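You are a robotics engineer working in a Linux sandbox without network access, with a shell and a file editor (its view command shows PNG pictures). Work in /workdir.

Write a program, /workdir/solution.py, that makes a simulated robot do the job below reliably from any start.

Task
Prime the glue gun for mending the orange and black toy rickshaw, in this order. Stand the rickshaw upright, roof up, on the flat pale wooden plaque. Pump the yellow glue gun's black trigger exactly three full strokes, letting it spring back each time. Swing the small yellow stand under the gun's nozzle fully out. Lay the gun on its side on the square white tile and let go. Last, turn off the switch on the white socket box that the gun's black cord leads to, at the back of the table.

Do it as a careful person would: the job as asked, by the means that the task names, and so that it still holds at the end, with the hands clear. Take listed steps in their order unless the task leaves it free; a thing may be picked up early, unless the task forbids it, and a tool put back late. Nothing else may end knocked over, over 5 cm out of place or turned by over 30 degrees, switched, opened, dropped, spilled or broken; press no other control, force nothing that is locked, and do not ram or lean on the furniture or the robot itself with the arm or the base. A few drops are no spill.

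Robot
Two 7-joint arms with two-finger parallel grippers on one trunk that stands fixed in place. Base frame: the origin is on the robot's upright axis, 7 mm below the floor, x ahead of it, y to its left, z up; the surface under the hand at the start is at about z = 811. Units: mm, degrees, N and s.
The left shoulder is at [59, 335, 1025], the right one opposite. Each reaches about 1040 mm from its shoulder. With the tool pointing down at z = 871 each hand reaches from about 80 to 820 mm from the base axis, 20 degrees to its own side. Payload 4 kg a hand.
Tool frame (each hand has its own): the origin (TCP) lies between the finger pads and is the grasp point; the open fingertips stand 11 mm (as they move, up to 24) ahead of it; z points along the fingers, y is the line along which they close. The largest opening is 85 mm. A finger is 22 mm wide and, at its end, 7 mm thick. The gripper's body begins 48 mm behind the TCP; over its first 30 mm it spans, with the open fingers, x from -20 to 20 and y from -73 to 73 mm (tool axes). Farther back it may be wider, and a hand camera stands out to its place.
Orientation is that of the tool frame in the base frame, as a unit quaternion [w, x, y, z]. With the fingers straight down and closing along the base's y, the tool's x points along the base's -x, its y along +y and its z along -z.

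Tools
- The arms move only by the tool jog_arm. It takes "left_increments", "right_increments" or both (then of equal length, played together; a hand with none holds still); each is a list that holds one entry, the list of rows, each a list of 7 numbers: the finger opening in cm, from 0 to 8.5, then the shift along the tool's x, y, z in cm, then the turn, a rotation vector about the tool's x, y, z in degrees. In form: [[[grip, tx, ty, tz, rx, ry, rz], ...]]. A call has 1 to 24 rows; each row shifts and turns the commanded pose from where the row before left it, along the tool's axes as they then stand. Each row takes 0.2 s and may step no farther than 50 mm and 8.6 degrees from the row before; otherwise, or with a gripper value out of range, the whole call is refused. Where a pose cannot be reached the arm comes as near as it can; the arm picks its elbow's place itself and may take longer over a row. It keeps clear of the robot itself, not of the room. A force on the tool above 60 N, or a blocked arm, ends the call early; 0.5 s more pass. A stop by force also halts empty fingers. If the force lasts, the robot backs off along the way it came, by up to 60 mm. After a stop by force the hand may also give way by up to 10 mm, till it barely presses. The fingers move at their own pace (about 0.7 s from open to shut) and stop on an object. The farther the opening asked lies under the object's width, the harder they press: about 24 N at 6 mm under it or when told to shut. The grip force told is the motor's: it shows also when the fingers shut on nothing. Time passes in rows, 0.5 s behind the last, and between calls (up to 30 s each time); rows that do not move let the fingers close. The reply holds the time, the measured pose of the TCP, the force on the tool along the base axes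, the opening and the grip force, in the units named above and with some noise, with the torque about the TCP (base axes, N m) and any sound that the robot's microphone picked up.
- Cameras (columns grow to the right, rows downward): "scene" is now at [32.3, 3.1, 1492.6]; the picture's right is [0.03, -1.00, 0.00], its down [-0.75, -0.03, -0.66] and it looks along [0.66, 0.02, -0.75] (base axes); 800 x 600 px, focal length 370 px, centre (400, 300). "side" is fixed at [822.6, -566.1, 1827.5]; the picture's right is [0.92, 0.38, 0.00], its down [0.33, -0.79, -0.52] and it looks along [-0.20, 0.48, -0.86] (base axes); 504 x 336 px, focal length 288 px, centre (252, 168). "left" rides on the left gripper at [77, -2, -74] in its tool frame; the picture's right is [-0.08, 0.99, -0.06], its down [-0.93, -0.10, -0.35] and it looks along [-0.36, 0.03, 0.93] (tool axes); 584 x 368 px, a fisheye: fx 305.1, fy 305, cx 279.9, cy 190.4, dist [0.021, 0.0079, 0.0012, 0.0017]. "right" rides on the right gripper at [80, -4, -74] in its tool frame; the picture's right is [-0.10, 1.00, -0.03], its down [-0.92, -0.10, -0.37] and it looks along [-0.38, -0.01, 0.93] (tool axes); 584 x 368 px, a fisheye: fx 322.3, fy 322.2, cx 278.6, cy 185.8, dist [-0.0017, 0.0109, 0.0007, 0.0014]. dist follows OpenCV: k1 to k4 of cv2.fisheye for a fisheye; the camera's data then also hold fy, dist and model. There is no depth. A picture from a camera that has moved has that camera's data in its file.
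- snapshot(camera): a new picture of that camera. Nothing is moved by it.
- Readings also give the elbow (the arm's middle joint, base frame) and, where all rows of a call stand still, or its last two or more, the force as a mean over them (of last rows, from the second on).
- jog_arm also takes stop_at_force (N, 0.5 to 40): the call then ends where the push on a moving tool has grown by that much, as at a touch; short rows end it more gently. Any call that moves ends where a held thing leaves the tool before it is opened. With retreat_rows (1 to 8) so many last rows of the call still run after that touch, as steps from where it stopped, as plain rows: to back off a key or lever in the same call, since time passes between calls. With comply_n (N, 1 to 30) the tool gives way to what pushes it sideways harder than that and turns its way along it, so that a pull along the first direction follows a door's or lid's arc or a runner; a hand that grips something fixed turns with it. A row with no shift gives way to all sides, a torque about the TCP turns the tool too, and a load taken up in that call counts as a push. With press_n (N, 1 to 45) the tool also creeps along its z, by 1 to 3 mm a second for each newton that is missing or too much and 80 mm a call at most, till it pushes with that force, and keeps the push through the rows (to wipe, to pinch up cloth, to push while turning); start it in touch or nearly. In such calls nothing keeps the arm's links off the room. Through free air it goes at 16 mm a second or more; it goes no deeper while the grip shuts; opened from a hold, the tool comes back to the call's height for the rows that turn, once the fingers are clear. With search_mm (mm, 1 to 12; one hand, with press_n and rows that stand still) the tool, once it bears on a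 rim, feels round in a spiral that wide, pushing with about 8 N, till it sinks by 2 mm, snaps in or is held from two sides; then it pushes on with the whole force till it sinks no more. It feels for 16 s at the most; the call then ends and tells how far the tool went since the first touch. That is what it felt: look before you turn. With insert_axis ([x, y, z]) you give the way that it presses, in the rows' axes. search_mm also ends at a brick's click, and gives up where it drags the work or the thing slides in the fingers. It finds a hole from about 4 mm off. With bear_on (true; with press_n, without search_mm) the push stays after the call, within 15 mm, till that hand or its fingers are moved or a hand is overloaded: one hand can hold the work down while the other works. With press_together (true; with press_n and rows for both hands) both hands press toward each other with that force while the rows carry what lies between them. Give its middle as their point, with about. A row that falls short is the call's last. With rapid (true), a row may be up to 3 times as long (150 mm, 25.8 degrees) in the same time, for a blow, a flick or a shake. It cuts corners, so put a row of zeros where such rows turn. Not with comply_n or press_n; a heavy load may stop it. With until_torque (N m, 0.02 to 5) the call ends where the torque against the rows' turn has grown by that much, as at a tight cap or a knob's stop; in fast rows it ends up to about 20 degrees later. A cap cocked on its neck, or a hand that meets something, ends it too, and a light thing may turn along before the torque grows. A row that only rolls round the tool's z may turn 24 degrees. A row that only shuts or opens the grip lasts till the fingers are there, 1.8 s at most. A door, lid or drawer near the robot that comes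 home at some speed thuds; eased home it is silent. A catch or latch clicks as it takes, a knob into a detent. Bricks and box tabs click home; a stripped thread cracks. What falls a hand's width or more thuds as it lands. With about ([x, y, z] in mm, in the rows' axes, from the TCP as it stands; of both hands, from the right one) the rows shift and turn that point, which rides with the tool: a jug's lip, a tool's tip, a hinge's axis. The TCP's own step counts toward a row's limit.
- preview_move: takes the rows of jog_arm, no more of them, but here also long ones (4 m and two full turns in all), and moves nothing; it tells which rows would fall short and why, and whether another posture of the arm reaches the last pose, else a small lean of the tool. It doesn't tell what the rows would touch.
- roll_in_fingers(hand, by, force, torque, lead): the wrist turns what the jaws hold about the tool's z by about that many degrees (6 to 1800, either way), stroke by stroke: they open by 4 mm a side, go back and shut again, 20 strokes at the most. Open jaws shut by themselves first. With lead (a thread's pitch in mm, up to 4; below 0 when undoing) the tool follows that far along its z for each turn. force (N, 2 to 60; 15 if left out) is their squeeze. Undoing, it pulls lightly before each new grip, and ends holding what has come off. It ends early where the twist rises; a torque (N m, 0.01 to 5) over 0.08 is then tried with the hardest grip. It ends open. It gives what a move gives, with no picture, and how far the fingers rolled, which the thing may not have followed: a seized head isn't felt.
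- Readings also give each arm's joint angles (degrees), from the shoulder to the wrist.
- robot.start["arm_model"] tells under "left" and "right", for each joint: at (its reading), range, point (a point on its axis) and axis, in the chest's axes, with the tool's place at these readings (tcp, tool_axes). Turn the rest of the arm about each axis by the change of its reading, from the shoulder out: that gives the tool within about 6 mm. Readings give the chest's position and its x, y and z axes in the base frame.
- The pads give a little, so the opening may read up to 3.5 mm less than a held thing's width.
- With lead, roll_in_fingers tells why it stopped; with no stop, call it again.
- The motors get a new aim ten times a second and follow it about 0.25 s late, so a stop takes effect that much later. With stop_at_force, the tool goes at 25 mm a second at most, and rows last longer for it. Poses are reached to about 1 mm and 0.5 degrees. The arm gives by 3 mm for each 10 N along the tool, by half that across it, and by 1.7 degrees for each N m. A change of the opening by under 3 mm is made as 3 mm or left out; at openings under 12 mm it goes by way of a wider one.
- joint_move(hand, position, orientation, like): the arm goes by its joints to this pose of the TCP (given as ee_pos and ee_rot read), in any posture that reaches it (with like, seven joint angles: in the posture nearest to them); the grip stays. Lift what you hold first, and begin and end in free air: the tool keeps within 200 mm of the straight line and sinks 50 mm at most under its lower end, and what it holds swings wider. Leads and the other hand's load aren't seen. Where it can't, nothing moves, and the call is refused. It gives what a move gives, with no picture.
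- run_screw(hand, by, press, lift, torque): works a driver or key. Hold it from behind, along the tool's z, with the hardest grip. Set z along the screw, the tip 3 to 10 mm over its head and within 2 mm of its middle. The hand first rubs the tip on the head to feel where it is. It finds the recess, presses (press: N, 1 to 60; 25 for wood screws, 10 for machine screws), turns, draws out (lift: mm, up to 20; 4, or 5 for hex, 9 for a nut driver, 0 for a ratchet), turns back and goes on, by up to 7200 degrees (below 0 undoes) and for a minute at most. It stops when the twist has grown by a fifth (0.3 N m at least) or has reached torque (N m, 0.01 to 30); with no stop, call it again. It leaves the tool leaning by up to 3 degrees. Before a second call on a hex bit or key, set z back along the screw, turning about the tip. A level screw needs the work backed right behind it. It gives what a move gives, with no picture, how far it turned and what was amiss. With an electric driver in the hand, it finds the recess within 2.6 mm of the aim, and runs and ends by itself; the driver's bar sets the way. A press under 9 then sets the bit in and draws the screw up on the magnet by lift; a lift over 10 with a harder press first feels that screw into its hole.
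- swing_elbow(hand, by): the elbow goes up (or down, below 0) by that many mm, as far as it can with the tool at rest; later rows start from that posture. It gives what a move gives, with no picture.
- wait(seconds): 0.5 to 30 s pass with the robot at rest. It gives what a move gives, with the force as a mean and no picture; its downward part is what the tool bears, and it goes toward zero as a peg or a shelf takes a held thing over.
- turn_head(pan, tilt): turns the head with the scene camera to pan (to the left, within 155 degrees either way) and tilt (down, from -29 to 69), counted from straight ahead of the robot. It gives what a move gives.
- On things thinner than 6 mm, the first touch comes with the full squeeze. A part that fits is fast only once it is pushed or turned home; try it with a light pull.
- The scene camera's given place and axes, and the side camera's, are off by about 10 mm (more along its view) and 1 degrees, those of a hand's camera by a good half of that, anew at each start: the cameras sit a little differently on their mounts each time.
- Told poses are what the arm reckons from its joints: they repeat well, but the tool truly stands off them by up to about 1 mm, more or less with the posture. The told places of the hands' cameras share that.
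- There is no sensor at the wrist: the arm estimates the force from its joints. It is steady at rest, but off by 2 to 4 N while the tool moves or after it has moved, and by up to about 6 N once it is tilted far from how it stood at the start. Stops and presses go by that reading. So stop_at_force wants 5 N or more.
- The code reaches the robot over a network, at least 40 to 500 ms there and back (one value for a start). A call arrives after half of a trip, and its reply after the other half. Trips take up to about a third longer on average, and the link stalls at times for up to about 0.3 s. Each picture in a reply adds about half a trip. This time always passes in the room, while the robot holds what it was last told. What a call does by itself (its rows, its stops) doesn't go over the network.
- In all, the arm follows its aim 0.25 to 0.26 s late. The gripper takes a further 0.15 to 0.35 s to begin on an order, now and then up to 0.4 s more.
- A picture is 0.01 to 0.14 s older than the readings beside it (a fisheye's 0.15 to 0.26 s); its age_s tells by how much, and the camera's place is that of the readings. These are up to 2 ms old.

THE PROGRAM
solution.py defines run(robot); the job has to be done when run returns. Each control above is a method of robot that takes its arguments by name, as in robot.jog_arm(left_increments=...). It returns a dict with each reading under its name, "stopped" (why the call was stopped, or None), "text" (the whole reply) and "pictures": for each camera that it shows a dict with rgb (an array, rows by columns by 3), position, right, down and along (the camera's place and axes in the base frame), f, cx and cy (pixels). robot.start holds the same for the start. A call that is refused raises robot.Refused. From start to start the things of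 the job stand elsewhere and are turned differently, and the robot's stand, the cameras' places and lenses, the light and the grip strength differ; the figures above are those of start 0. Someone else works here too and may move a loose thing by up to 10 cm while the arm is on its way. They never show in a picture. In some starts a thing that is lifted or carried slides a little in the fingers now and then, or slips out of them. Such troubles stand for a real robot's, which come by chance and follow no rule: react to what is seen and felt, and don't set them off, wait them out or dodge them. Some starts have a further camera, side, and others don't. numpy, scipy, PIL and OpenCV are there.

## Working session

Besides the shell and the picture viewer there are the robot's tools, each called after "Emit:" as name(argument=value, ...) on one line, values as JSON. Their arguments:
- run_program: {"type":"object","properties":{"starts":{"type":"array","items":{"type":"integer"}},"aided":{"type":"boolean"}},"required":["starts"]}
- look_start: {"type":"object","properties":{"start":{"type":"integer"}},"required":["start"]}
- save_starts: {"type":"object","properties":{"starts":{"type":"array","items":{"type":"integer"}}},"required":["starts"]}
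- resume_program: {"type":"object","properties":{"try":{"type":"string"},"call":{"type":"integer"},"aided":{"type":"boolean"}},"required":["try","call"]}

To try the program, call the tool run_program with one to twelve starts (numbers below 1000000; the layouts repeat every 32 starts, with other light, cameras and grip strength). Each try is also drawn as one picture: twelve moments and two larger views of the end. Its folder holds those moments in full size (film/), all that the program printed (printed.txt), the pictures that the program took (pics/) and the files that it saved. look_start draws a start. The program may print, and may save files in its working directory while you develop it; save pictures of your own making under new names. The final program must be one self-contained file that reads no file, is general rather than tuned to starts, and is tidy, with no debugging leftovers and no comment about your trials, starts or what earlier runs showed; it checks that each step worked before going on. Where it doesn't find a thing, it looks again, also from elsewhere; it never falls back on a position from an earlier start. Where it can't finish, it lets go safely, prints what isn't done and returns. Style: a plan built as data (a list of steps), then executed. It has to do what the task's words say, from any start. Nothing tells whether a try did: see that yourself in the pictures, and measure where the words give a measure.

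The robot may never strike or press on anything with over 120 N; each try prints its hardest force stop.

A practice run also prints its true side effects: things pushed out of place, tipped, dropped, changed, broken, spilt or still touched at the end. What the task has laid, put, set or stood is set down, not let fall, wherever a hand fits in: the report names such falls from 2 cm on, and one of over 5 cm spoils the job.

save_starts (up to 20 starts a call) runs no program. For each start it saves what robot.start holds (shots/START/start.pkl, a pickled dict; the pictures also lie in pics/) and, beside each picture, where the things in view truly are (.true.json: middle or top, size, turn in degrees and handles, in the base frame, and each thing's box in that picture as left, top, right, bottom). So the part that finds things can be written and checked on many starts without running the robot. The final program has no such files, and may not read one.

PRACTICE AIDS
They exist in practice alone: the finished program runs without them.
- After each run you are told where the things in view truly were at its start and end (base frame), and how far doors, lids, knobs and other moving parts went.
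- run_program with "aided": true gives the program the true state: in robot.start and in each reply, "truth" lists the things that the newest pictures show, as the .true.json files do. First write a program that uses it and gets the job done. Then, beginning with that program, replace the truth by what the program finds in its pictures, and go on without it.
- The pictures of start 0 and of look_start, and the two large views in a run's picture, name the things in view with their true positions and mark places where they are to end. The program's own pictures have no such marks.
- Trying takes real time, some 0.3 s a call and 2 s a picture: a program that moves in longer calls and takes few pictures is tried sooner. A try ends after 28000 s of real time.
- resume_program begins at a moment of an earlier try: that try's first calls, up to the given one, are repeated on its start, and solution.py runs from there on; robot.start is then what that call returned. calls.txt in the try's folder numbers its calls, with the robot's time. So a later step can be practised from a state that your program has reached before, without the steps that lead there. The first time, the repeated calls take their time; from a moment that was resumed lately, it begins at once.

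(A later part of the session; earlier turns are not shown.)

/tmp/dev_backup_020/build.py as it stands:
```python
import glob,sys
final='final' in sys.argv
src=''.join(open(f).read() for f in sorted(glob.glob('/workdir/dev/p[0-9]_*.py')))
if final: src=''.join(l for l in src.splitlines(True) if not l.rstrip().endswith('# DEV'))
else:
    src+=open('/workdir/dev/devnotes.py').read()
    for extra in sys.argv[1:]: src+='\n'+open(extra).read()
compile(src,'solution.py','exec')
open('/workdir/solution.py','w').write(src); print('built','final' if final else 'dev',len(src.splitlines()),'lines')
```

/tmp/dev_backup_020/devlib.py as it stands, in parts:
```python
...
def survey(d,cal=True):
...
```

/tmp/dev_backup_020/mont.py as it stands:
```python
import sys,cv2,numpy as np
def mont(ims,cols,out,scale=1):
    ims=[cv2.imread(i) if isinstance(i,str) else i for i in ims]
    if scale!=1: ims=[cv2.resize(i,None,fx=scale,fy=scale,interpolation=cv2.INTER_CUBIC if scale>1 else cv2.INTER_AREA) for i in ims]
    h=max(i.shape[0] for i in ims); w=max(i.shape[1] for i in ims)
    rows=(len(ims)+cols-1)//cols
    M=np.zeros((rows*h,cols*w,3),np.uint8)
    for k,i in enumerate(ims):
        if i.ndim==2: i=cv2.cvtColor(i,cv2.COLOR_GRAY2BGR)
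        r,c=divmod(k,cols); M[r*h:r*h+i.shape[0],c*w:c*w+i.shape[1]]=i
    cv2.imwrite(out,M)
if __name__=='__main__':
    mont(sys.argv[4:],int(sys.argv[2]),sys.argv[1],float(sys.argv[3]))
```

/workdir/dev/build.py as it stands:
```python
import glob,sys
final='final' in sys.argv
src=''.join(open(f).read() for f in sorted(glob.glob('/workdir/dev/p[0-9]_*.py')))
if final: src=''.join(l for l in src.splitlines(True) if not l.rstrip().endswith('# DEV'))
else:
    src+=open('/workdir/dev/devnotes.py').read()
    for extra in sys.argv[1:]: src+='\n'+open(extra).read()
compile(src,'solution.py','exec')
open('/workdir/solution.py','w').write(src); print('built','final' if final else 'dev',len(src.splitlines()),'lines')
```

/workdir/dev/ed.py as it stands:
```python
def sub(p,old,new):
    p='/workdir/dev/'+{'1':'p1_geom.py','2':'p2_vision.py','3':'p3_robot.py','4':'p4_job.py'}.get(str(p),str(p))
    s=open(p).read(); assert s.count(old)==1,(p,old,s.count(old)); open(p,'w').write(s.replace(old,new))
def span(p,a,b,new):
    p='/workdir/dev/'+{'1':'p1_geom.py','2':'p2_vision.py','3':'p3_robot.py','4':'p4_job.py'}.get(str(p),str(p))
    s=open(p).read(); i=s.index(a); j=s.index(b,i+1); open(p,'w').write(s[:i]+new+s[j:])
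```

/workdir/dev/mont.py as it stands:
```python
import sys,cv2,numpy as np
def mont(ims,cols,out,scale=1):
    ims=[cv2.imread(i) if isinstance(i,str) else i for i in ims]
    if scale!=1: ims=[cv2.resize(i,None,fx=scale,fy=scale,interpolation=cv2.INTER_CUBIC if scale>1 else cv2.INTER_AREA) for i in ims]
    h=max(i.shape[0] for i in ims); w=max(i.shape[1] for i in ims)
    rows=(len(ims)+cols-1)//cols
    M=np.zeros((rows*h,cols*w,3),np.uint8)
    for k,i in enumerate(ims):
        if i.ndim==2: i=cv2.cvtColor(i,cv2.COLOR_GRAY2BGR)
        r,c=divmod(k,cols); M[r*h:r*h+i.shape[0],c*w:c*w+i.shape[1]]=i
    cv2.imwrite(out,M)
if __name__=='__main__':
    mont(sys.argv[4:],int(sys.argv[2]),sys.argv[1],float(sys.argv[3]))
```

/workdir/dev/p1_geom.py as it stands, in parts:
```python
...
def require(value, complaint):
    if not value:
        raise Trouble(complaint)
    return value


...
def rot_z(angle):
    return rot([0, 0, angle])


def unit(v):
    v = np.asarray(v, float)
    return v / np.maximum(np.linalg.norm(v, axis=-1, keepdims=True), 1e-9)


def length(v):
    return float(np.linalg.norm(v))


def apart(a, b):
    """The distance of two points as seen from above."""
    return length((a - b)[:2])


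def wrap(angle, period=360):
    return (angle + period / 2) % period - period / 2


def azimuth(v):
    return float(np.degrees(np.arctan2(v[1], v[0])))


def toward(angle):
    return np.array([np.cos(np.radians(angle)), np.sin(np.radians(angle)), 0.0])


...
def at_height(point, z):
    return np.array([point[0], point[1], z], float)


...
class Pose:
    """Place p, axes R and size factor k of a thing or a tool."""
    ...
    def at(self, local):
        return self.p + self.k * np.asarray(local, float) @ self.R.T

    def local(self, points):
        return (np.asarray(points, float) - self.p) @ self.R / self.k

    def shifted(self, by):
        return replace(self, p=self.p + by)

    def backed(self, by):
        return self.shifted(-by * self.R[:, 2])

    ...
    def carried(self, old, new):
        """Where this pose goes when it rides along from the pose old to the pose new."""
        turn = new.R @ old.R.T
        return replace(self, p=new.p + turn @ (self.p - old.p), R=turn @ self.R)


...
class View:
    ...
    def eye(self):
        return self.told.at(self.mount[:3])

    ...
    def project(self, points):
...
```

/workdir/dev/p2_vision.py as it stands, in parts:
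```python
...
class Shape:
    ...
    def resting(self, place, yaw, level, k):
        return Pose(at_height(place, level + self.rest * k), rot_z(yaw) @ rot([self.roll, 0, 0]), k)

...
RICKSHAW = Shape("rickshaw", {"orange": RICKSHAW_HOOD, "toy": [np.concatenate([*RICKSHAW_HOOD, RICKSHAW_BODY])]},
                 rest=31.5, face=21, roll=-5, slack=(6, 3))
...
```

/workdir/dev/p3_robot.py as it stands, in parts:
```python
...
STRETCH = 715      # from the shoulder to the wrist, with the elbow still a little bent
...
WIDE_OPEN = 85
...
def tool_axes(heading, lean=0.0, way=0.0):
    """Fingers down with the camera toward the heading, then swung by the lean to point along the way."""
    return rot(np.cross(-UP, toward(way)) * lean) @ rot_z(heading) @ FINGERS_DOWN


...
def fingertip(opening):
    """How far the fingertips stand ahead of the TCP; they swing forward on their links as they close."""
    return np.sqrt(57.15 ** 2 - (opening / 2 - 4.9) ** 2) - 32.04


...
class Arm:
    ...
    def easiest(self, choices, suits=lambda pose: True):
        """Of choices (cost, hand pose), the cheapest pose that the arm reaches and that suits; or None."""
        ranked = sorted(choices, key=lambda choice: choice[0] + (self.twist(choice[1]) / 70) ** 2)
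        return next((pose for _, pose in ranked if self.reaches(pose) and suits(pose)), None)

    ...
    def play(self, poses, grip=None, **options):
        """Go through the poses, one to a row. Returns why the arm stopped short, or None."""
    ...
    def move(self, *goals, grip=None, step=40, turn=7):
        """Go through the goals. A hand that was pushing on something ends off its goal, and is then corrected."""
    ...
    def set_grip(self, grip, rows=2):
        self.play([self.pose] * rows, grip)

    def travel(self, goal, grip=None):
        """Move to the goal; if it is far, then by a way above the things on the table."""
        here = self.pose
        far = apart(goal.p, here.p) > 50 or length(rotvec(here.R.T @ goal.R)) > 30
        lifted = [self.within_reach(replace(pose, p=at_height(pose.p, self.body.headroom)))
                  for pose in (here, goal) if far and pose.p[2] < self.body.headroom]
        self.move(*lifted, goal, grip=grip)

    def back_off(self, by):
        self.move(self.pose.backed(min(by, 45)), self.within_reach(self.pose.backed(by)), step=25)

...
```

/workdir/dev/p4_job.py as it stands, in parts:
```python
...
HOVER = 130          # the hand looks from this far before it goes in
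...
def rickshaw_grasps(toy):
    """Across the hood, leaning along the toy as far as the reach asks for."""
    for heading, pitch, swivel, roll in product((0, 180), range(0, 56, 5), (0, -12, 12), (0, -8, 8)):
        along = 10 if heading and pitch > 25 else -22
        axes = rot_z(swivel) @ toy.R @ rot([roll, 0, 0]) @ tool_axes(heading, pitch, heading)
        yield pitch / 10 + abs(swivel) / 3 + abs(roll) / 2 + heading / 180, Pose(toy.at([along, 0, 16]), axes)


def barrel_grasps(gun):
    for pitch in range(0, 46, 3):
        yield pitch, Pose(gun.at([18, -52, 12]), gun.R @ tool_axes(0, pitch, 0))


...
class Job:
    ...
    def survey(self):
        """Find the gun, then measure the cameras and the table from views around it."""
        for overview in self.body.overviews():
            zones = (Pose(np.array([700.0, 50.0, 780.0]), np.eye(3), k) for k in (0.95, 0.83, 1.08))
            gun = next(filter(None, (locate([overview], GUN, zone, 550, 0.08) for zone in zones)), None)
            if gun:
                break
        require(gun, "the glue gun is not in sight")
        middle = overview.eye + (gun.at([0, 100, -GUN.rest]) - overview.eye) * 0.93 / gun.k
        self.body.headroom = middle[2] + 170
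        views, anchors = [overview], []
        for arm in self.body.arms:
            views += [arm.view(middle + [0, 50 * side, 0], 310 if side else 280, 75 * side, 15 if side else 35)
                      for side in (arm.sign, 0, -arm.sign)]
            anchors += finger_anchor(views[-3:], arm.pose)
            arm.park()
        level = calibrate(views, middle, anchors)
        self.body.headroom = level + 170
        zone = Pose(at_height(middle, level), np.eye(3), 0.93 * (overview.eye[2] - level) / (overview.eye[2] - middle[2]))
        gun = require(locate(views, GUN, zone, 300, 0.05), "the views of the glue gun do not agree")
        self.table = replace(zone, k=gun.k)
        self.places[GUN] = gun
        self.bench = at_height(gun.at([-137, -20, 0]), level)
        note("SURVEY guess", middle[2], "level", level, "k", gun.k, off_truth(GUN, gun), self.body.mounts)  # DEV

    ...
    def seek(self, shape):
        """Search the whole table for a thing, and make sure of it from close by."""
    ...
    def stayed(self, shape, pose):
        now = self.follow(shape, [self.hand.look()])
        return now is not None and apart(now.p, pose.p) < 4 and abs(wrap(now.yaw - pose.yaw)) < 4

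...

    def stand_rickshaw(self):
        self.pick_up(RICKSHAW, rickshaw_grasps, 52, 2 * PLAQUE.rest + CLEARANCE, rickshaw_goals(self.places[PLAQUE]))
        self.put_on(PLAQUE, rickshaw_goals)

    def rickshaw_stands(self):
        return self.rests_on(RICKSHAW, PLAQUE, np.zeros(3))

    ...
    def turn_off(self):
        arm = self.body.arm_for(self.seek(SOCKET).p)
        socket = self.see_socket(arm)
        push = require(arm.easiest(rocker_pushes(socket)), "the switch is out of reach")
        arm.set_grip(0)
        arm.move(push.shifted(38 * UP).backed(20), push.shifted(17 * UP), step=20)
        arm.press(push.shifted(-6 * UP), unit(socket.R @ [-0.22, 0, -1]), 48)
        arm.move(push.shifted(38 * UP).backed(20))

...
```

Emit:
run_program(starts=[1,3,5,7,8,9], aided=true)

```text
start 1: the program ran to its end; ended at 239 s after 136 calls; force stops 0; side effects: none; picture: runs/021_start1/film.png
truly, at the start (base frame, mm): toy rickshaw middle [497.0, 202.0, 822.0], turned -17.0 degrees; wooden plaque middle [254.0, 268.0, 797.0], turned -2.0 degrees; glue gun trigger middle [592.0, -7.0, 812.0], slid to -0.0 (shut 0.0, open 15.0); glue gun stand middle [674.0, -15.0, 822.0], turned to 0.0 degrees (shut 0.0, open 80.0); glue gun middle [609.0, 9.0, 814.0], turned 4.0 degrees; ceramic tile middle [274.0, 74.0, 794.0], turned 96.0 degrees; socket switch middle [874.0, -495.0, 844.0], turned to 10.0 degrees (shut -10.0, open 10.0); toy wheel middle [456.0, 188.0, 800.0], turned -26.0 degrees; toy wheel middle [692.0, 190.0, 794.0], turned -94.0 degrees; toy wheel middle [706.0, 206.0, 794.0], turned -69.0 degrees; red paint jar middle [686.0, 78.0, 811.0], turned -122.0 degrees; toy wheel middle [716.0, 188.0, 794.0], turned -45.0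 degrees; toy truck middle [538.0, -245.0, 817.0], turned -82.0 degrees; yellow paint jar middle [675.0, 46.0, 811.0], turned -154.0 degrees; rear axle middle [533.0, -208.0, 803.0], turned to 0.0 degrees (shut 0.0, open 360.0); orange paint jar middle [721.0, 81.0, 811.0], turned -129.0 degrees
truly, at the end (base frame, mm): toy rickshaw middle [254.0, 270.0, 835.0], turned -138.0 degrees; wooden plaque middle [254.0, 268.0, 797.0], turned -2.0 degrees; glue gun trigger middle [286.0, 73.0, 812.0], slid to -0.0 (shut 0.0, open 15.0); glue gun stand middle [246.0, 14.0, 812.0], turned to 80.0 degrees (shut 0.0, open 80.0); glue gun middle [294.0, 50.0, 811.0], turned -110.0 degrees; ceramic tile middle [274.0, 74.0, 794.0], turned 96.0 degrees; socket switch middle [873.0, -495.0, 844.0], turned to -10.0 degrees (shut -10.0, open 10.0); clay pot middle [555.0, -391.0, 827.0], turned -94.0 degrees; front axle middle [543.0, -278.0, 803.0], turned to 0.0 degrees (shut 0.0, open 360.0); glue gun cord middle [500.0, -233.0, 798.0]
truly, parts that move: glue gun trigger slides from 0 (shut) to 15 (open) mm: -0 at the start, -0 to 14.7 on the way, -0 at the end; glue gun stand turns from 0 (shut) to 80 (open) degrees: 0 at the start, 0 to 80 on the way, 80 at the end; socket switch turns from -10 (shut) to 10 (open) degrees: 10 at the start, -10 to 10 on the way, -10 at the end; rear axle turns from 0 (shut) to 360 (open) degrees: 0 at the start, 0 to 0 on the way, 0 at the end; front axle turns from 0 (shut) to 360 (open) degrees: 0 at the start, 0 to 0 on the way, 0 at the end; spray bottle trigger turns from 0 (shut) to 20 (open) degrees: -0 at the start, -0 to -0 on the way, -0 at the end
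All steps done.

start 3: the program ran to its end; ended at 243 s after 139 calls; force stops 1, the hardest at 60 N; side effects: none; picture: runs/021_start3/film.png
truly, at the start (base frame, mm): toy rickshaw middle [498.0, 342.0, 818.0], turned -108.0 degrees; wooden plaque middle [334.0, 516.0, 792.0], turned -6.0 degrees; glue gun trigger middle [598.0, 0.0, 808.0], slid to -0.0 (shut 0.0, open 15.0); glue gun stand middle [680.0, -8.0, 817.0], turned to 0.0 degrees (shut 0.0, open 80.0); glue gun middle [615.0, 16.0, 809.0], turned 3.0 degrees; ceramic tile middle [269.0, -93.0, 790.0], turned -84.0 degrees; socket switch middle [878.0, -488.0, 839.0], turned to 10.0 degrees (shut -10.0, open 10.0); rear axle middle [538.0, -200.0, 799.0], turned to 0.0 degrees (shut 0.0, open 360.0); toy truck middle [544.0, -237.0, 812.0], turned -82.0 degrees; front axle middle [548.0, -270.0, 799.0], turned to 0.0 degrees (shut 0.0, open 360.0); glue gun cord middle [561.0, -282.0, 793.0]; clay pot middle [559.0, -383.0, 822.0], turned -94.0 degrees; clay saucer middle [701.0, -32.0, 793.0], turned -94.0 degrees; yellow paint jar middle [682.0, 53.0, 806.0], turned -154.0 degrees; red paint jar middle [692.0, 85.0, 806.0], turned -122.0 degrees; blue paint jar middle [716.0, 56.0, 806.0], turned -164.0 degrees
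truly, at the end (base frame, mm): toy rickshaw middle [332.0, 518.0, 830.0], turned 171.0 degrees; wooden plaque middle [334.0, 516.0, 792.0], turned -6.0 degrees; glue gun trigger middle [284.0, -92.0, 807.0], slid to -0.0 (shut 0.0, open 15.0); glue gun stand middle [246.0, -152.0, 807.0], turned to 80.0 degrees (shut 0.0, open 80.0); glue gun middle [292.0, -114.0, 806.0], turned -108.0 degrees; ceramic tile middle [260.0, -97.0, 790.0], turned -87.0 degrees; socket switch middle [877.0, -487.0, 839.0], turned to -10.0 degrees (shut -10.0, open 10.0); clay pot middle [559.0, -383.0, 822.0], turned -94.0 degrees; glue gun cord middle [490.0, -283.0, 794.0]; sponge middle [519.0, 652.0, 803.0]
truly, parts that move: glue gun trigger slides from 0 (shut) to 15 (open) mm: -0 at the start, -0 to 14.7 on the way, -0 at the end; glue gun stand turns from 0 (shut) to 80 (open) degrees: 0 at the start, 0 to 80 on the way, 80 at the end; socket switch turns from -10 (shut) to 10 (open) degrees: 10 at the start, -10 to 10 on the way, -10 at the end; rear axle turns from 0 (shut) to 360 (open) degrees: 0 at the start, 0 to 0 on the way, 0 at the end; front axle turns from 0 (shut) to 360 (open) degrees: 0 at the start, 0 to 0 on the way, 0 at the end; spray bottle trigger turns from 0 (shut) to 20 (open) degrees: -0 at the start, -0 to -0 on the way, -0 at the end
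All steps done.

start 5: the program ran to its end; ended at 257 s after 132 calls; force stops 0; side effects: none; picture: runs/021_start5/film.png
truly, at the start (base frame, mm): toy rickshaw middle [492.0, 347.0, 760.0], turned -47.0 degrees; wooden plaque middle [271.0, 408.0, 737.0], turned 0.0 degrees; glue gun trigger middle [622.0, 34.0, 751.0], slid to -0.0 (shut 0.0, open 14.0); glue gun stand middle [698.0, 37.0, 760.0], turned to 0.0 degrees (shut 0.0, open 80.0); glue gun middle [636.0, 51.0, 752.0], turned 11.0 degrees; ceramic tile middle [296.0, 118.0, 734.0], turned 166.0 degrees; socket switch middle [940.0, -377.0, 780.0], turned to 10.0 degrees (shut -10.0, open 10.0); toy truck middle [602.0, -190.0, 755.0], turned -74.0 degrees; rear axle middle [593.0, -157.0, 743.0], turned to 0.0 degrees (shut 0.0, open 360.0); toy wheel middle [453.0, 356.0, 739.0], turned -58.0 degrees; front axle middle [610.0, -220.0, 743.0], turned to 0.0 degrees (shut 0.0, open 360.0); glue gun cord middle [609.0, -228.0, 737.0]; clay pot middle [635.0, -322.0, 764.0], turned -86.0 degrees; toy wheel middle [700.0, 243.0, 734.0], turned -61.0 degrees; toy wheel middle [689.0, 227.0, 734.0], turned -86.0 degrees; newspaper middle [748.0, 319.0, 732.0], its own corners [[625.0, 480.0, 753.0], [615.0, 151.0, 737.0], [880.0, 150.0, 731.0], [882.0, 488.0, 735.0]], 100% lying open
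truly, at the end (base frame, mm): toy rickshaw middle [271.0, 409.0, 772.0], turned -92.0 degrees; wooden plaque middle [271.0, 408.0, 737.0], turned 0.0 degrees; glue gun trigger middle [307.0, 118.0, 751.0], slid to -0.0 (shut 0.0, open 14.0); glue gun stand middle [281.0, 58.0, 751.0], turned to 80.0 degrees (shut 0.0, open 80.0); glue gun middle [318.0, 99.0, 750.0], turned -99.0 degrees; ceramic tile middle [296.0, 118.0, 734.0], turned 166.0 degrees; socket switch middle [939.0, -377.0, 780.0], turned to -10.0 degrees (shut -10.0, open 10.0)
truly, parts that move: glue gun trigger slides from 0 (shut) to 14 (open) mm: -0 at the start, -0 to 13.6 on the way, -0 at the end; glue gun stand turns from 0 (shut) to 80 (open) degrees: 0 at the start, 0 to 80 on the way, 80 at the end; socket switch turns from -10 (shut) to 10 (open) degrees: 10 at the start, -10 to 10 on the way, -10 at the end; rear axle turns from 0 (shut) to 360 (open) degrees: 0 at the start, 0 to 0 on the way, 0 at the end; front axle turns from 0 (shut) to 360 (open) degrees: 0 at the start, 0 to 0 on the way, 0 at the end; spray bottle trigger turns from 0 (shut) to 20 (open) degrees: -0 at the start, -0 to -0 on the way, -0 at the end
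All steps done.

start 7: the program ran to its end; ended at 244 s after 136 calls; force stops 0; side effects: none; picture: runs/021_start7/film.png
truly, at the start (base frame, mm): toy rickshaw middle [577.0, 361.0, 754.0], turned -70.0 degrees; wooden plaque middle [344.0, 249.0, 730.0], turned 32.0 degrees; glue gun trigger middle [598.0, -5.0, 744.0], slid to -0.0 (shut 0.0, open 13.0); glue gun stand middle [673.0, -12.0, 753.0], turned to 0.0 degrees (shut 0.0, open 80.0); glue gun middle [614.0, 10.0, 746.0], turned 3.0 degrees; ceramic tile middle [309.0, -8.0, 728.0], turned 79.0 degrees; socket switch middle [854.0, -449.0, 773.0], turned to 10.0 degrees (shut -10.0, open 10.0); toy truck middle [549.0, -221.0, 749.0], turned -82.0 degrees; rear axle middle [544.0, -187.0, 736.0], turned to 0.0 degrees (shut 0.0, open 360.0); toy wheel middle [545.0, 383.0, 733.0], turned -76.0 degrees; front axle middle [554.0, -251.0, 736.0], turned to 0.0 degrees (shut 0.0, open 360.0); glue gun cord middle [541.0, -251.0, 731.0]; clay pot middle [564.0, -354.0, 758.0], turned -94.0 degrees; toy wheel middle [690.0, 174.0, 728.0], turned -94.0 degrees; toy wheel middle [703.0, 189.0, 728.0], turned -69.0 degrees; toy wheel middle [712.0, 172.0, 728.0], turned -44.0 degrees
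truly, at the end (base frame, mm): toy rickshaw middle [343.0, 251.0, 765.0], turned -29.0 degrees; wooden plaque middle [344.0, 249.0, 730.0], turned 32.0 degrees; glue gun trigger middle [321.0, -9.0, 745.0], slid to -0.0 (shut 0.0, open 13.0); glue gun stand middle [287.0, -64.0, 745.0], turned to 80.0 degrees (shut 0.0, open 80.0); glue gun middle [329.0, -29.0, 744.0], turned -107.0 degrees; ceramic tile middle [309.0, -8.0, 728.0], turned 79.0 degrees; socket switch middle [853.0, -449.0, 773.0], turned to -10.0 degrees (shut -10.0, open 10.0); toy wheel middle [304.0, 246.0, 744.0], turned -53.0 degrees
truly, parts that move: glue gun trigger slides from 0 (shut) to 13 (open) mm: -0 at the start, -0 to 13.4 on the way, -0 at the end; glue gun stand turns from 0 (shut) to 80 (open) degrees: 0 at the start, 0 to 80 on the way, 80 at the end; socket switch turns from -10 (shut) to 10 (open) degrees: 10 at the start, -10 to 10 on the way, -10 at the end; rear axle turns from 0 (shut) to 360 (open) degrees: 0 at the start, 0 to 0 on the way, 0 at the end; front axle turns from 0 (shut) to 360 (open) degrees: 0 at the start, 0 to 0 on the way, 0 at the end; spray bottle trigger turns from 0 (shut) to 20 (open) degrees: -0 at the start, -0 to -0 on the way, -0 at the end
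All steps done.

start 8: the program ran to its end; ended at 248 s after 119 calls; force stops 0; side effects: none; picture: runs/021_start8/film.png
truly, at the start (base frame, mm): toy rickshaw middle [927.0, 282.0, 775.0], turned 173.0 degrees; wooden plaque middle [696.0, 343.0, 752.0], turned -4.0 degrees; glue gun trigger middle [848.0, -1.0, 766.0], slid to -0.0 (shut 0.0, open 14.0); glue gun stand middle [907.0, -51.0, 775.0], turned to 0.0 degrees (shut 0.0, open 80.0); glue gun middle [870.0, 2.0, 767.0], turned -31.0 degrees; ceramic tile middle [527.0, 53.0, 749.0], turned 116.0 degrees; socket switch middle [806.0, -524.0, 795.0], turned to 10.0 degrees (shut -10.0, open 10.0); clay pot middle [616.0, -275.0, 779.0], turned -129.0 degrees; glue gun cord middle [651.0, -163.0, 752.0]; front axle middle [667.0, -183.0, 758.0], turned to 0.0 degrees (shut 0.0, open 360.0); toy truck middle [682.0, -154.0, 770.0], turned -117.0 degrees; rear axle middle [697.0, -123.0, 758.0], turned to 0.0 degrees (shut 0.0, open 360.0)
truly, at the end (base frame, mm): toy rickshaw middle [695.0, 345.0, 787.0], turned 177.0 degrees; wooden plaque middle [696.0, 343.0, 752.0], turned -4.0 degrees; glue gun trigger middle [758.0, 52.0, 760.0], slid to -0.0 (shut 0.0, open 14.0); glue gun stand middle [787.0, -20.0, 759.0], turned to 0.0 degrees (shut 0.0, open 80.0); glue gun middle [779.0, 45.0, 759.0], turned -59.0 degrees; ceramic tile middle [527.0, 53.0, 749.0], turned 116.0 degrees; socket switch middle [806.0, -524.0, 795.0], turned to 10.0 degrees (shut -10.0, open 10.0); gift card middle [503.0, -622.0, 806.0], its own corners [[507.0, -550.0, 805.0], [437.0, -651.0, 805.0], [498.0, -694.0, 805.0], [568.0, -591.0, 805.0]], 100% lying open
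truly, parts that move: glue gun trigger slides from 0 (shut) to 14 (open) mm: -0 at the start, -0 to 13.7 on the way, -0 at the end; glue gun stand turns from 0 (shut) to 80 (open) degrees: 0 at the start, 0 to 0 on the way, 0 at the end; socket switch turns from -10 (shut) to 10 (open) degrees: 10 at the start, 10 to 10 on the way, 10 at the end; front axle turns from 0 (shut) to 360 (open) degrees: 0 at the start, 0 to 0 on the way, 0 at the end; rear axle turns from 0 (shut) to 360 (open) degrees: 0 at the start, 0 to 0 on the way, 0 at the end
swing the stand fully out: the left hand fell short
swing the stand fully out: the glue gun is out of reach
swing the stand fully out: the glue gun is out of reach
swing the stand fully out: the glue gun is out of reach
swing the stand fully out: the glue gun is out of reach
swing the stand fully out: the glue gun is out of reach
Not done: swing the stand fully out; lay the glue gun on the tile; turn off the switch on the socket box

start 9: the program ran to its end; ended at 235 s after 135 calls; force stops 0; side effects: none; picture: runs/021_start9/film.png
truly, at the start (base frame, mm): toy rickshaw middle [526.0, 336.0, 739.0], turned -34.0 degrees; wooden plaque middle [444.0, 536.0, 717.0], turned 123.0 degrees; glue gun trigger middle [618.0, 146.0, 730.0], slid to -0.0 (shut 0.0, open 13.0); glue gun stand middle [691.0, 152.0, 739.0], turned to 0.0 degrees (shut 0.0, open 80.0); glue gun middle [630.0, 163.0, 732.0], turned 13.0 degrees; ceramic tile middle [375.0, -81.0, 714.0], turned 55.0 degrees; socket switch middle [942.0, -240.0, 758.0], turned to 10.0 degrees (shut -10.0, open 10.0); toy truck middle [607.0, -71.0, 734.0], turned -72.0 degrees; toy wheel middle [487.0, 335.0, 719.0], turned -42.0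 degrees; clay pot middle [644.0, -198.0, 743.0], turned -84.0 degrees; front axle middle [617.0, -100.0, 722.0], turned to 0.0 degrees (shut 0.0, open 360.0); glue gun cord middle [626.0, -107.0, 717.0]; rear axle middle [597.0, -40.0, 722.0], turned to 0.0 degrees (shut 0.0, open 360.0); toy wheel middle [676.0, 335.0, 714.0], turned -84.0 degrees; toy wheel middle [685.0, 352.0, 714.0], turned -59.0 degrees; toy wheel middle [697.0, 337.0, 714.0], turned -34.0 degrees
truly, at the end (base frame, mm): toy rickshaw middle [446.0, 536.0, 750.0], turned -59.0 degrees; wooden plaque middle [444.0, 536.0, 717.0], turned 123.0 degrees; glue gun trigger middle [384.0, -80.0, 729.0], slid to -0.0 (shut 0.0, open 13.0); glue gun stand middle [350.0, -132.0, 730.0], turned to 80.0 degrees (shut 0.0, open 80.0); glue gun middle [392.0, -99.0, 728.0], turned -109.0 degrees; ceramic tile middle [368.0, -86.0, 714.0], turned 51.0 degrees; socket switch middle [941.0, -240.0, 758.0], turned to -10.0 degrees (shut -10.0, open 10.0)
truly, parts that move: glue gun trigger slides from 0 (shut) to 13 (open) mm: -0 at the start, -0 to 13.1 on the way, -0 at the end; glue gun stand turns from 0 (shut) to 80 (open) degrees: 0 at the start, 0 to 80 on the way, 80 at the end; socket switch turns from -10 (shut) to 10 (open) degrees: 10 at the start, -10 to 10 on the way, -10 at the end; front axle turns from 0 (shut) to 360 (open) degrees: 0 at the start, 0 to 0 on the way, 0 at the end; rear axle turns from 0 (shut) to 360 (open) degrees: 0 at the start, 0 to 0 on the way, 0 at the end; spray bottle trigger turns from 0 (shut) to 20 (open) degrees: -0 at the start, -0 to -0 on the way, -0 at the end
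All steps done.
```

```bash
cd /workdir && sed -n '/===== turn off/,$p' runs/021_start3/log.txt | grep -v ' view ' | sed 's/  */ /g' | cut -c1-150 | tail -26; echo; sed -n '/===== pump/,$p' runs/021_start8/log.txt | grep -v ' view ' | sed 's/  */ /g' | cut -c1-140 | grep -v -e 'trigger' | awk 'NR<22 || /swing/ {p=1} NR>=22 && !s {p=0} /swing/ {s=1;p=1} p' | head -50
```

```text
 199.6 ===== turn off the switch on the socket box
 207.0 mv l [ 301. 420. 1114.] h -42 l 9 err 2.3 0.4 F [0.7 1. 0.8] w 85.0 0.1 q [105, 84, 35] 
 208.2 mv l [ 301. 460. 1130.] h -30 l 10 err 0.7 0.2 F [-1.7 0.9 -1. ] w 85.0 0.0 q [102, 85, 31] 
 208.2 locate socket box scene [0.33, 0.25, 0.75, 0.06, 0.08, 0.07]
 215.4 mv r [ 738. -462. 1036.] h -10 l 40 err 1.0 0.2 F [2.8 0.9 1. ] w 85.0 0.1 q [83, 40, -40] 
 215.4 locate socket box right [0.66, 0.14, 0.01, 0.07, 0.01, 0.0]
 215.4 SEEK socket box [ 875.9 -486.9 837.4] yaw -4.2 tilt 0.0 ERR [-1.1 1.1 4.4] -0.2
 218.3 mv r [ 767. -443. 970.] h -9 l 40 err 1.1 0.4 F [ 0.7 -1.6 1.4] w 85.0 0.0 q [83, 33, -45] 
 218.3 SOCKET 0.77 [ 876.2 -486.7 836.9] yaw -4.2 tilt 0.0 ERR [-0.8 1.3 3.9] -0.2
 220.0 mv r [ 777. -445. 926.] h -8 l 40 err 0.5 0.3 F [ 1.7 -1.9 1.3] w 85.0 0.0 q [84, 28, -51] 
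 220.0 SOCKET 0.77 [ 876.2 -486.8 836.4] yaw -4.1 tilt 0.0 ERR [-0.8 1.2 3.4] -0.1
 222.4 mv r [ 777. -445. 926.] h -8 l 40 err 0.2 0.2 F [ 1.7 -1.8 1.3] w 0.0 43.1 q [84, 28, -51] 
 224.5 mv r [ 855. -485. 885.] h -4 l 40 err 0.2 0.2 F [ 1.3 -1. 2.7] w 0.0 43.3 q [64, 34, -29] 
 227.8 mv r [ 856. -486. 871.] h -4 l 41 err 8.7 0.6 F [ 1.3 -0.6 1.9] w 0.0 43.9 q [66, 30, -31] stopped in row 12 (right hand): the force on the too
 229.2 mv r [ 854. -486. 871.] h -4 l 41 err 6.5 0.2 F [ 4.9 -1.2 7. ] w 0.0 43.7 q [66, 30, -32] 
 230.6 mv r [ 854. -486. 871.] h -4 l 41 err 4.9 0.5 F [ 5.7 -0.9 10.6] w 0.0 44.6 q [67, 29, -33] 
 232.0 mv r [ 853. -486. 870.] h -4 l 42 err 5.1 0.6 F [ 8.8 -2.8 15. ] w 0.0 43.4 q [68, 28, -34] 
 233.4 mv r [ 853. -486. 870.] h -4 l 42 err 4.1 0.2 F [ 5.9 -1.1 19.1] w 0.0 43.6 q [68, 27, -34] 
 234.8 TRUE socket switch -10.0
 234.8 heard: click
 234.8 mv r [ 847. -486. 864.] h -4 l 41 err 3.8 0.9 F [-4.5 -0.7 3.7] w 0.0 43.9 q [69, 27, -34] stopped in row 4 (right hand): the force on the tool
 236.0 mv r [ 859. -485. 903.] h -4 l 41 err 2.1 0.4 F [ 2.4 -0.3 0.6] w 0.0 43.4 q [64, 32, -29] 
 237.0 mv r [ 843. -484. 922.] h -4 l 40 err 0.6 0.4 F [1.8 0. 0.5] w 0.0 43.5 q [66, 34, -28] 
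 238.7 mv r [ 783. -446. 933.] h -8 l 40 err 0.6 0.3 F [ 0.7 -0.3 1.8] w 85.0 0.0 q [82, 30, -49] 
 238.7 LAMP 0.58 0.77
 242.7 mv r [ 299. -460. 1128.] h 30 l 10 err 1.8 0.3 F [ 2.2 0.5 -0.1] w 85.0 0.0 q [102, 90, 16] 

 122.6 mv l [793. -4. 885.] h -31 l 36 err 3.3 0.5 F [ 1.4 1.4 -2.1] w 62.8 0.0 q [60, 30, -4] 
 123.9 mv l [793. -4. 888.] h -31 l 36 err 0.6 0.2 F [ 1.8 1.9 -2.4] w 62.8 0.0 q [61, 30, -4] 
 123.9 FOLLOW glue gun 0.95 [868.2 1.3 769.7] yaw -31.0 tilt 6.4 ERR [-1.8 -0.7 2.7] -0.0 1.1 k 0.989
 127.2 mv l [832. -30. 824.] h -31 l 36 err 0.5 0.3 F [ 1.5 -0.7 -2.7] w 62.8 0.2 q [47, 32, -2] 
 127.2 FOLLOW glue gun 0.92 [868.5 1.2 772.2] yaw -31.6 tilt 4.1 ERR [-1.5 -0.8 5.2] -0.6 3.2 k 0.989
 131.3 mv l [856. -47. 784.] h -31 l 36 err 0.4 0.3 F [ 0.7 1. -1.8] w 62.8 0.1 q [34, 37, 2] 
 133.2 mv l [857. -46. 785.] h -31 l 36 err 0.5 0.2 F [ 0.4 1.3 -0.7] w 40.4 45.0 q [34, 37, 2] 
 134.7 TRUE glue gun [870.0, 2.0, 785.0] -31.0 7
 134.7 mv l [857. -46. 802.] h -31 l 36 err 0.8 0.0 F [ 1. 0.1 -3.2] w 40.4 44.5 q [34, 38, 2] 
 137.6 TRUE glue gun [735.0, 63.0, 774.0] -31.0 3
 137.6 mv l [723. 14. 789.] h -31 l 32 err 0.9 0.3 F [ 0.9 1. -3.2] w 40.4 44.2 q [78, 16, -10] 
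 139.2 TRUE glue gun [736.0, 63.0, 764.0] -31.0 2
 139.2 mv l [724. 13. 779.] h -31 l 32 err 2.1 0.4 F [0.5 1.7 0. ] w 40.4 45.1 q [78, 15, -10] 
 141.4 mv l [722. 14. 775.] h -31 l 32 err 8.1 0.4 F [-0.5 1.7 0.3] w 40.4 44.9 q [78, 14, -10] stopped in row 7 (left hand): the force on t
 143.3 mv l [723. 14. 775.] h -31 l 32 err 0.6 0.5 F [ 0.2 1.2 -1.3] w 61.6 0.1 q [79, 14, -10] 
 145.6 mv l [663. 50. 885.] h -31 l 32 err 0.7 0.0 F [ 0.8 0.8 -2. ] w 61.6 0.0 q [92, 18, -9] 
 150.7 mv l [694. 72. 900.] h -121 l 1 err 0.6 0.3 F [-0.1 -0.2 -0.8] w 79.6 0.0 q [29, 91, 90] 
 150.7 FOLLOW glue gun 0.96 [735.1 63.4 760.7] yaw -31.2 tilt 2.4 ERR [-0.9 -0.6 1.7] -0.2 0.7 k 0.989
 153.8 mv l [701. 70. 816.] h -121 l 2 err 1.3 0.2 F [ 0.1 -0.4 -0.4] w 79.6 0.0 q [30, 85, 90] 
 153.8 FOLLOW glue gun 0.97 [734.6 64.4 760.1] yaw -31.5 tilt 0.6 ERR [-1.4 0.4 1.1] -0.5 1.6 k 0.989
 158.0 mv l [698. 71. 768.] h -121 l 2 err 1.4 0.2 F [ 1.4 -0.6 -0.1] w 79.6 0.0 q [35, 79, 88] 
 215.8 ===== swing the stand fully out
 217.5 mv l [696. 114. 901.] h -105 l 5 err 0.7 0.1 F [-0.2 -0.3 -1.2] w 56.8 0.0 q [31, 92, 78] 
 217.5 FOLLOW glue gun 0.96 [733.2 70.8 762. ] yaw -32.6 tilt 1.8 ERR [-0.8 -0.2 3. ] 0.4 0.5 k 0.989
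 220.7 mv l [691. 107. 827.] h -106 l 2 err 1.0 0.2 F [-0.5 -0.6 -1.5] w 56.8 0.0 q [43, 78, 73] 
 220.7 FOLLOW glue gun 0.95 [732.9 71.1 760.1] yaw -32.6 tilt 1.2 ERR [-1.1 0.1 1.1] 0.4 1.2 k 0.989
 224.9 mv l [688. 107. 776.] h -106 l 2 err 0.9 0.2 F [ 0.8 0. -0.6] w 56.8 0.0 q [47, 72, 72] 
 227.4 mv l [688. 107. 776.] h -106 l 2 err 0.3 0.1 F [0.8 0.4 0.2] w 35.6 44.2 q [47, 72, 72] 
 229.0 TRUE glue gun [735.0, 72.0, 781.0] -31.0 2
 229.0 mv l [689. 106. 799.] h -106 l 2 err 0.5 0.2 F [ 1. -0.3 -4. ] w 35.6 45.0 q [46, 75, 73] 
 231.5 TRUE glue gun [779.0, 45.0, 782.0] -57.0 1
 231.5 mv l [753. 96. 799.] h -132 l 1 err 24.3 26.1 F [-0.2 2. -3.8] w 35.6 44.7 q [3, 94, 112] 
 232.6 mv l [754. 97. 800.] h -134 l 1 err 22.8 23.7 F [-0.1 0.9 -3.5] w 35.6 44.4 q [3, 94, 115] 
 232.6 TROUBLE the left hand fell short
 234.4 TRUE glue gun [779.0, 45.0, 766.0] -60.0 1
 234.4 mv l [754. 98. 783.] h -134 l 1 err 0.9 0.3 F [ 0. 1. -3.6] w 35.6 45.2 q [8, 90, 113] 
 237.3 TRUE glue gun [778.0, 44.0, 761.0] -60.0 1
 237.3 mv l [753. 97. 778.] h -134 l 1 err 4.6 0.2 F [ 0.2 -0.6 -1.3] w 35.6 44.1 q [9, 90, 113] stopped in row 9 (left hand): the force on 
 239.2 mv l [754. 97. 778.] h -134 l 1 err 1.0 0.1 F [ 0.1 -0.4 -0.2] w 54.3 0.0 q [7, 91, 114] 
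 241.5 mv l [706. 117. 908.] h -134 l 2 err 1.0 0.4 F [ 0.5 -1.7 -0.9] w 54.3 0.1 q [33, 88, 107] 
 241.5 ===== swing the stand fully out
 241.5 TROUBLE the glue gun is out of reach
 241.5 ===== swing the stand fully out
 241.5 TROUBLE the glue gun is out of reach
 241.5 ===== swing the stand fully out
 241.5 TROUBLE the glue gun is out of reach
 241.5 ===== swing the stand fully out
 241.5 TROUBLE the glue gun is out of reach
 241.5 ===== swing the stand fully out
 241.5 TROUBLE the glue gun is out of reach
```

```bash
cd /workdir && grep -h 'SEEK' runs/021_start*/log.txt | sed 's/  */ /g' | cut -c1-110 | sort -k3,3 -s | grep -v socket; python3 - <<'E'
exec(open('/workdir/dev/devlib.py').read())
ims=[]
for d in ('007_start10','007_start2','007_start19'):
    V,T,M,tz=survey('/workdir/runs/'+d); t=T['toy rickshaw']; c=np.array(t['centre']); P=RICKSHAW.resting(c,t['yaw'],tz,T['glue gun']['size'][0]/223)
    W=sorted([v for v in V if v.camera!='scene' and v.camera!='side'],key=lambda v:-abs(unit(P.local(v.eye))[1])/length(v.eye-c))
    n=0
    for v in W:
        u=v.project(c[None])[0]; r=int(70*v.focal[0]/length(v.eye-c))
        if not(r<u[0]<584-r and r<u[1]<368-r): continue
        im=cv2.resize(v.rgb[int(u[1])-r:int(u[1])+r,int(u[0])-r:int(u[0])+r,::-1],(300,300),interpolation=cv2.INTER_CUBIC)
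        im=(255*(im/255.)**0.6).astype(np.uint8)
        s=np.sign(P.local(v.eye)[1])
        for x in(-30,0,30):
            q=(v.project(P.at([[x,25*s,-15]]))[0]-[int(u[0])-r,int(u[1])-r]+0.5)*150/r; cv2.circle(im,tuple(q.astype(int).tolist()),3,(0,255,0),1)
        ims.append(im); n+=1
        if n==1+(d=='007_start2'): break
mont(ims,4,'/tmp/m.png')
E
```

```text
 64.3 SEEK plaque [254.4 268.8 798. ] yaw -2.3 tilt 0.0 ERR [0.4 0.8 1. ] -0.3
 64.5 SEEK plaque [333.5 516.5 793.7] yaw 173.9 tilt 0.0 ERR [-0.5 0.5 1.7] -0.1
 72.4 SEEK plaque [270.2 408.5 736.9] yaw 0.1 tilt 0.0 ERR [-0.8 0.5 -0.1] 0.1
 67.9 SEEK plaque [344.3 250.4 729.1] yaw 32.1 tilt 0.0 ERR [ 0.3 1.4 -0.9] 0.1
 78.3 SEEK plaque [695.6 343.4 753.6] yaw -3.6 tilt 0.0 ERR [-0.4 0.4 1.6] 0.4
 69.0 SEEK plaque [445.4 537. 717.6] yaw 122.4 tilt 0.0 ERR [1.4 1. 0.6] -0.6
 71.2 SEEK rickshaw [497.7 201.8 826.8] yaw -16.5 tilt 3.4 ERR [ 0.7 -0.2 4.8] 0.5
 71.8 SEEK rickshaw [498.2 341. 818.4] yaw -107.5 tilt 4.5 ERR [ 0.2 -1. 0.4] 0.5
 80.0 SEEK rickshaw [492. 346.9 762.9] yaw -46.4 tilt 5.3 ERR [-0. -0.1 2.9] 0.6
 75.1 SEEK rickshaw [577.1 360.2 753.6] yaw -70.0 tilt 4.7 ERR [ 0.1 -0.8 -0.4] 0.0
 89.9 SEEK rickshaw [926.4 282.4 779.8] yaw 173.1 tilt 4.6 ERR [-0.6 0.4 4.8] 0.1
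 75.8 SEEK rickshaw [526.2 336.2 743.6] yaw -33.5 tilt 4.7 ERR [0.2 0.2 4.6] 0.5
 57.0 SEEK tile [274.9 74.2 794.9] yaw 6.1 tilt 0.0 ERR [0.9 0.2 0.9] 0.1
 57.2 SEEK tile [268.5 -92.8 789.1] yaw 6.7 tilt 0.0 ERR [-0.5 0.2 -0.9] 0.7
 64.6 SEEK tile [296.1 118.4 733.4] yaw 75.8 tilt 0.0 ERR [ 0.1 0.4 -0.6] -0.2
 60.3 SEEK tile [308.8 -7.3 726.4] yaw 79.4 tilt 0.0 ERR [-0.2 0.7 -1.6] 0.4
 68.7 SEEK tile [526.6 53.9 749.4] yaw 25.7 tilt 0.0 ERR [-0.4 0.9 0.4] -0.3
 61.6 SEEK tile [374.6 -80.3 713.9] yaw 54.8 tilt 0.0 ERR [-0.4 0.7 -0.1] -0.2
```

View /tmp/m.png

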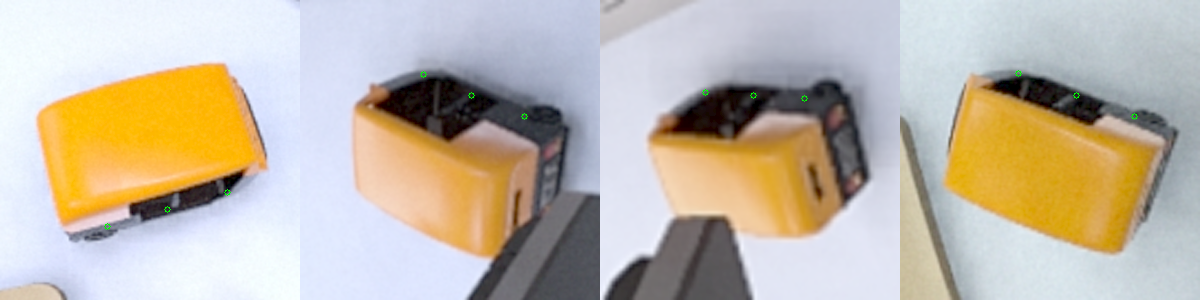

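```bash
cd /workdir/dev && python3 - <<'E'
from ed import *
sub(4,'''        self.bench = at_height(gun.at([-137, -20, 0]), level)
''','''        spots = [at_height(gun.at([-back, -20, 0]), level) for back in range(137, 400, 5)]
        self.bench = next((spot for spot in spots if apart(spot, self.hand.shoulder) < STRETCH - 40), spots[-1])
''')
sub(4,"unit(socket.R @ [-0.22, 0, -1]), 48)","unit(socket.R @ [-0.06, 0, -1]), 54)")
sub(4,"range(0, 56, 5), (0, -12, 12)","range(0, 61, 5), (0, -12, 12)")
sub(4,'''def barrel_grasps(gun):''','''def rickshaw_push(toy, way):
    """A corner of the shut fingers, pointing along the way, low against the near side of the rickshaw's front."""
    side = np.sign(wrap(toy.yaw - way))
    axes = tool_axes(way + 90 * side, 55, way)
    return Pose(toy.at([36, 22 * side, -14]) - axes @ [-11, 0, fingertip(0)], axes)


def barrel_grasps(gun):''')
sub(4,'''    def stand_rickshaw(self):
''','''    def stand_rickshaw(self):
        if not self.hand.easiest(rickshaw_grasps(self.places[RICKSHAW])):
            self.turn_rickshaw()
''')
sub(4,'''    def rickshaw_stands(self):''','''    def turn_rickshaw(self):
        """Swing the front of a far rickshaw away about its rear axle, so that a leaning hand can take it from behind."""
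        toy = self.seek(RICKSHAW)
        way = azimuth(toy.p - self.hand.shoulder)
        axle = Pose(toy.at([-28, 0, 0]), np.eye(3))
        pushes = [rickshaw_push(toy.carried(axle, replace(axle, R=rot_z(turn))), way)
                  for turn in np.linspace(0, np.clip(0.7 * wrap(way - toy.yaw), -60, 60), 20)]
        self.hand.travel(pushes[0].backed(HOVER), WIDE_OPEN)
        require(self.stayed(RICKSHAW, toy), "the rickshaw was moved")
        self.hand.set_grip(0)
        self.hand.move(pushes[0].shifted(-20 * toward(way)), step=20)
        self.hand.play(pushes, stop_at_force=10)
        self.hand.back_off(HOVER)
        self.seek(RICKSHAW)

    def rickshaw_stands(self):''')
E
cd .. && python3 dev/build.py
```

```text
built dev 1377 lines
```

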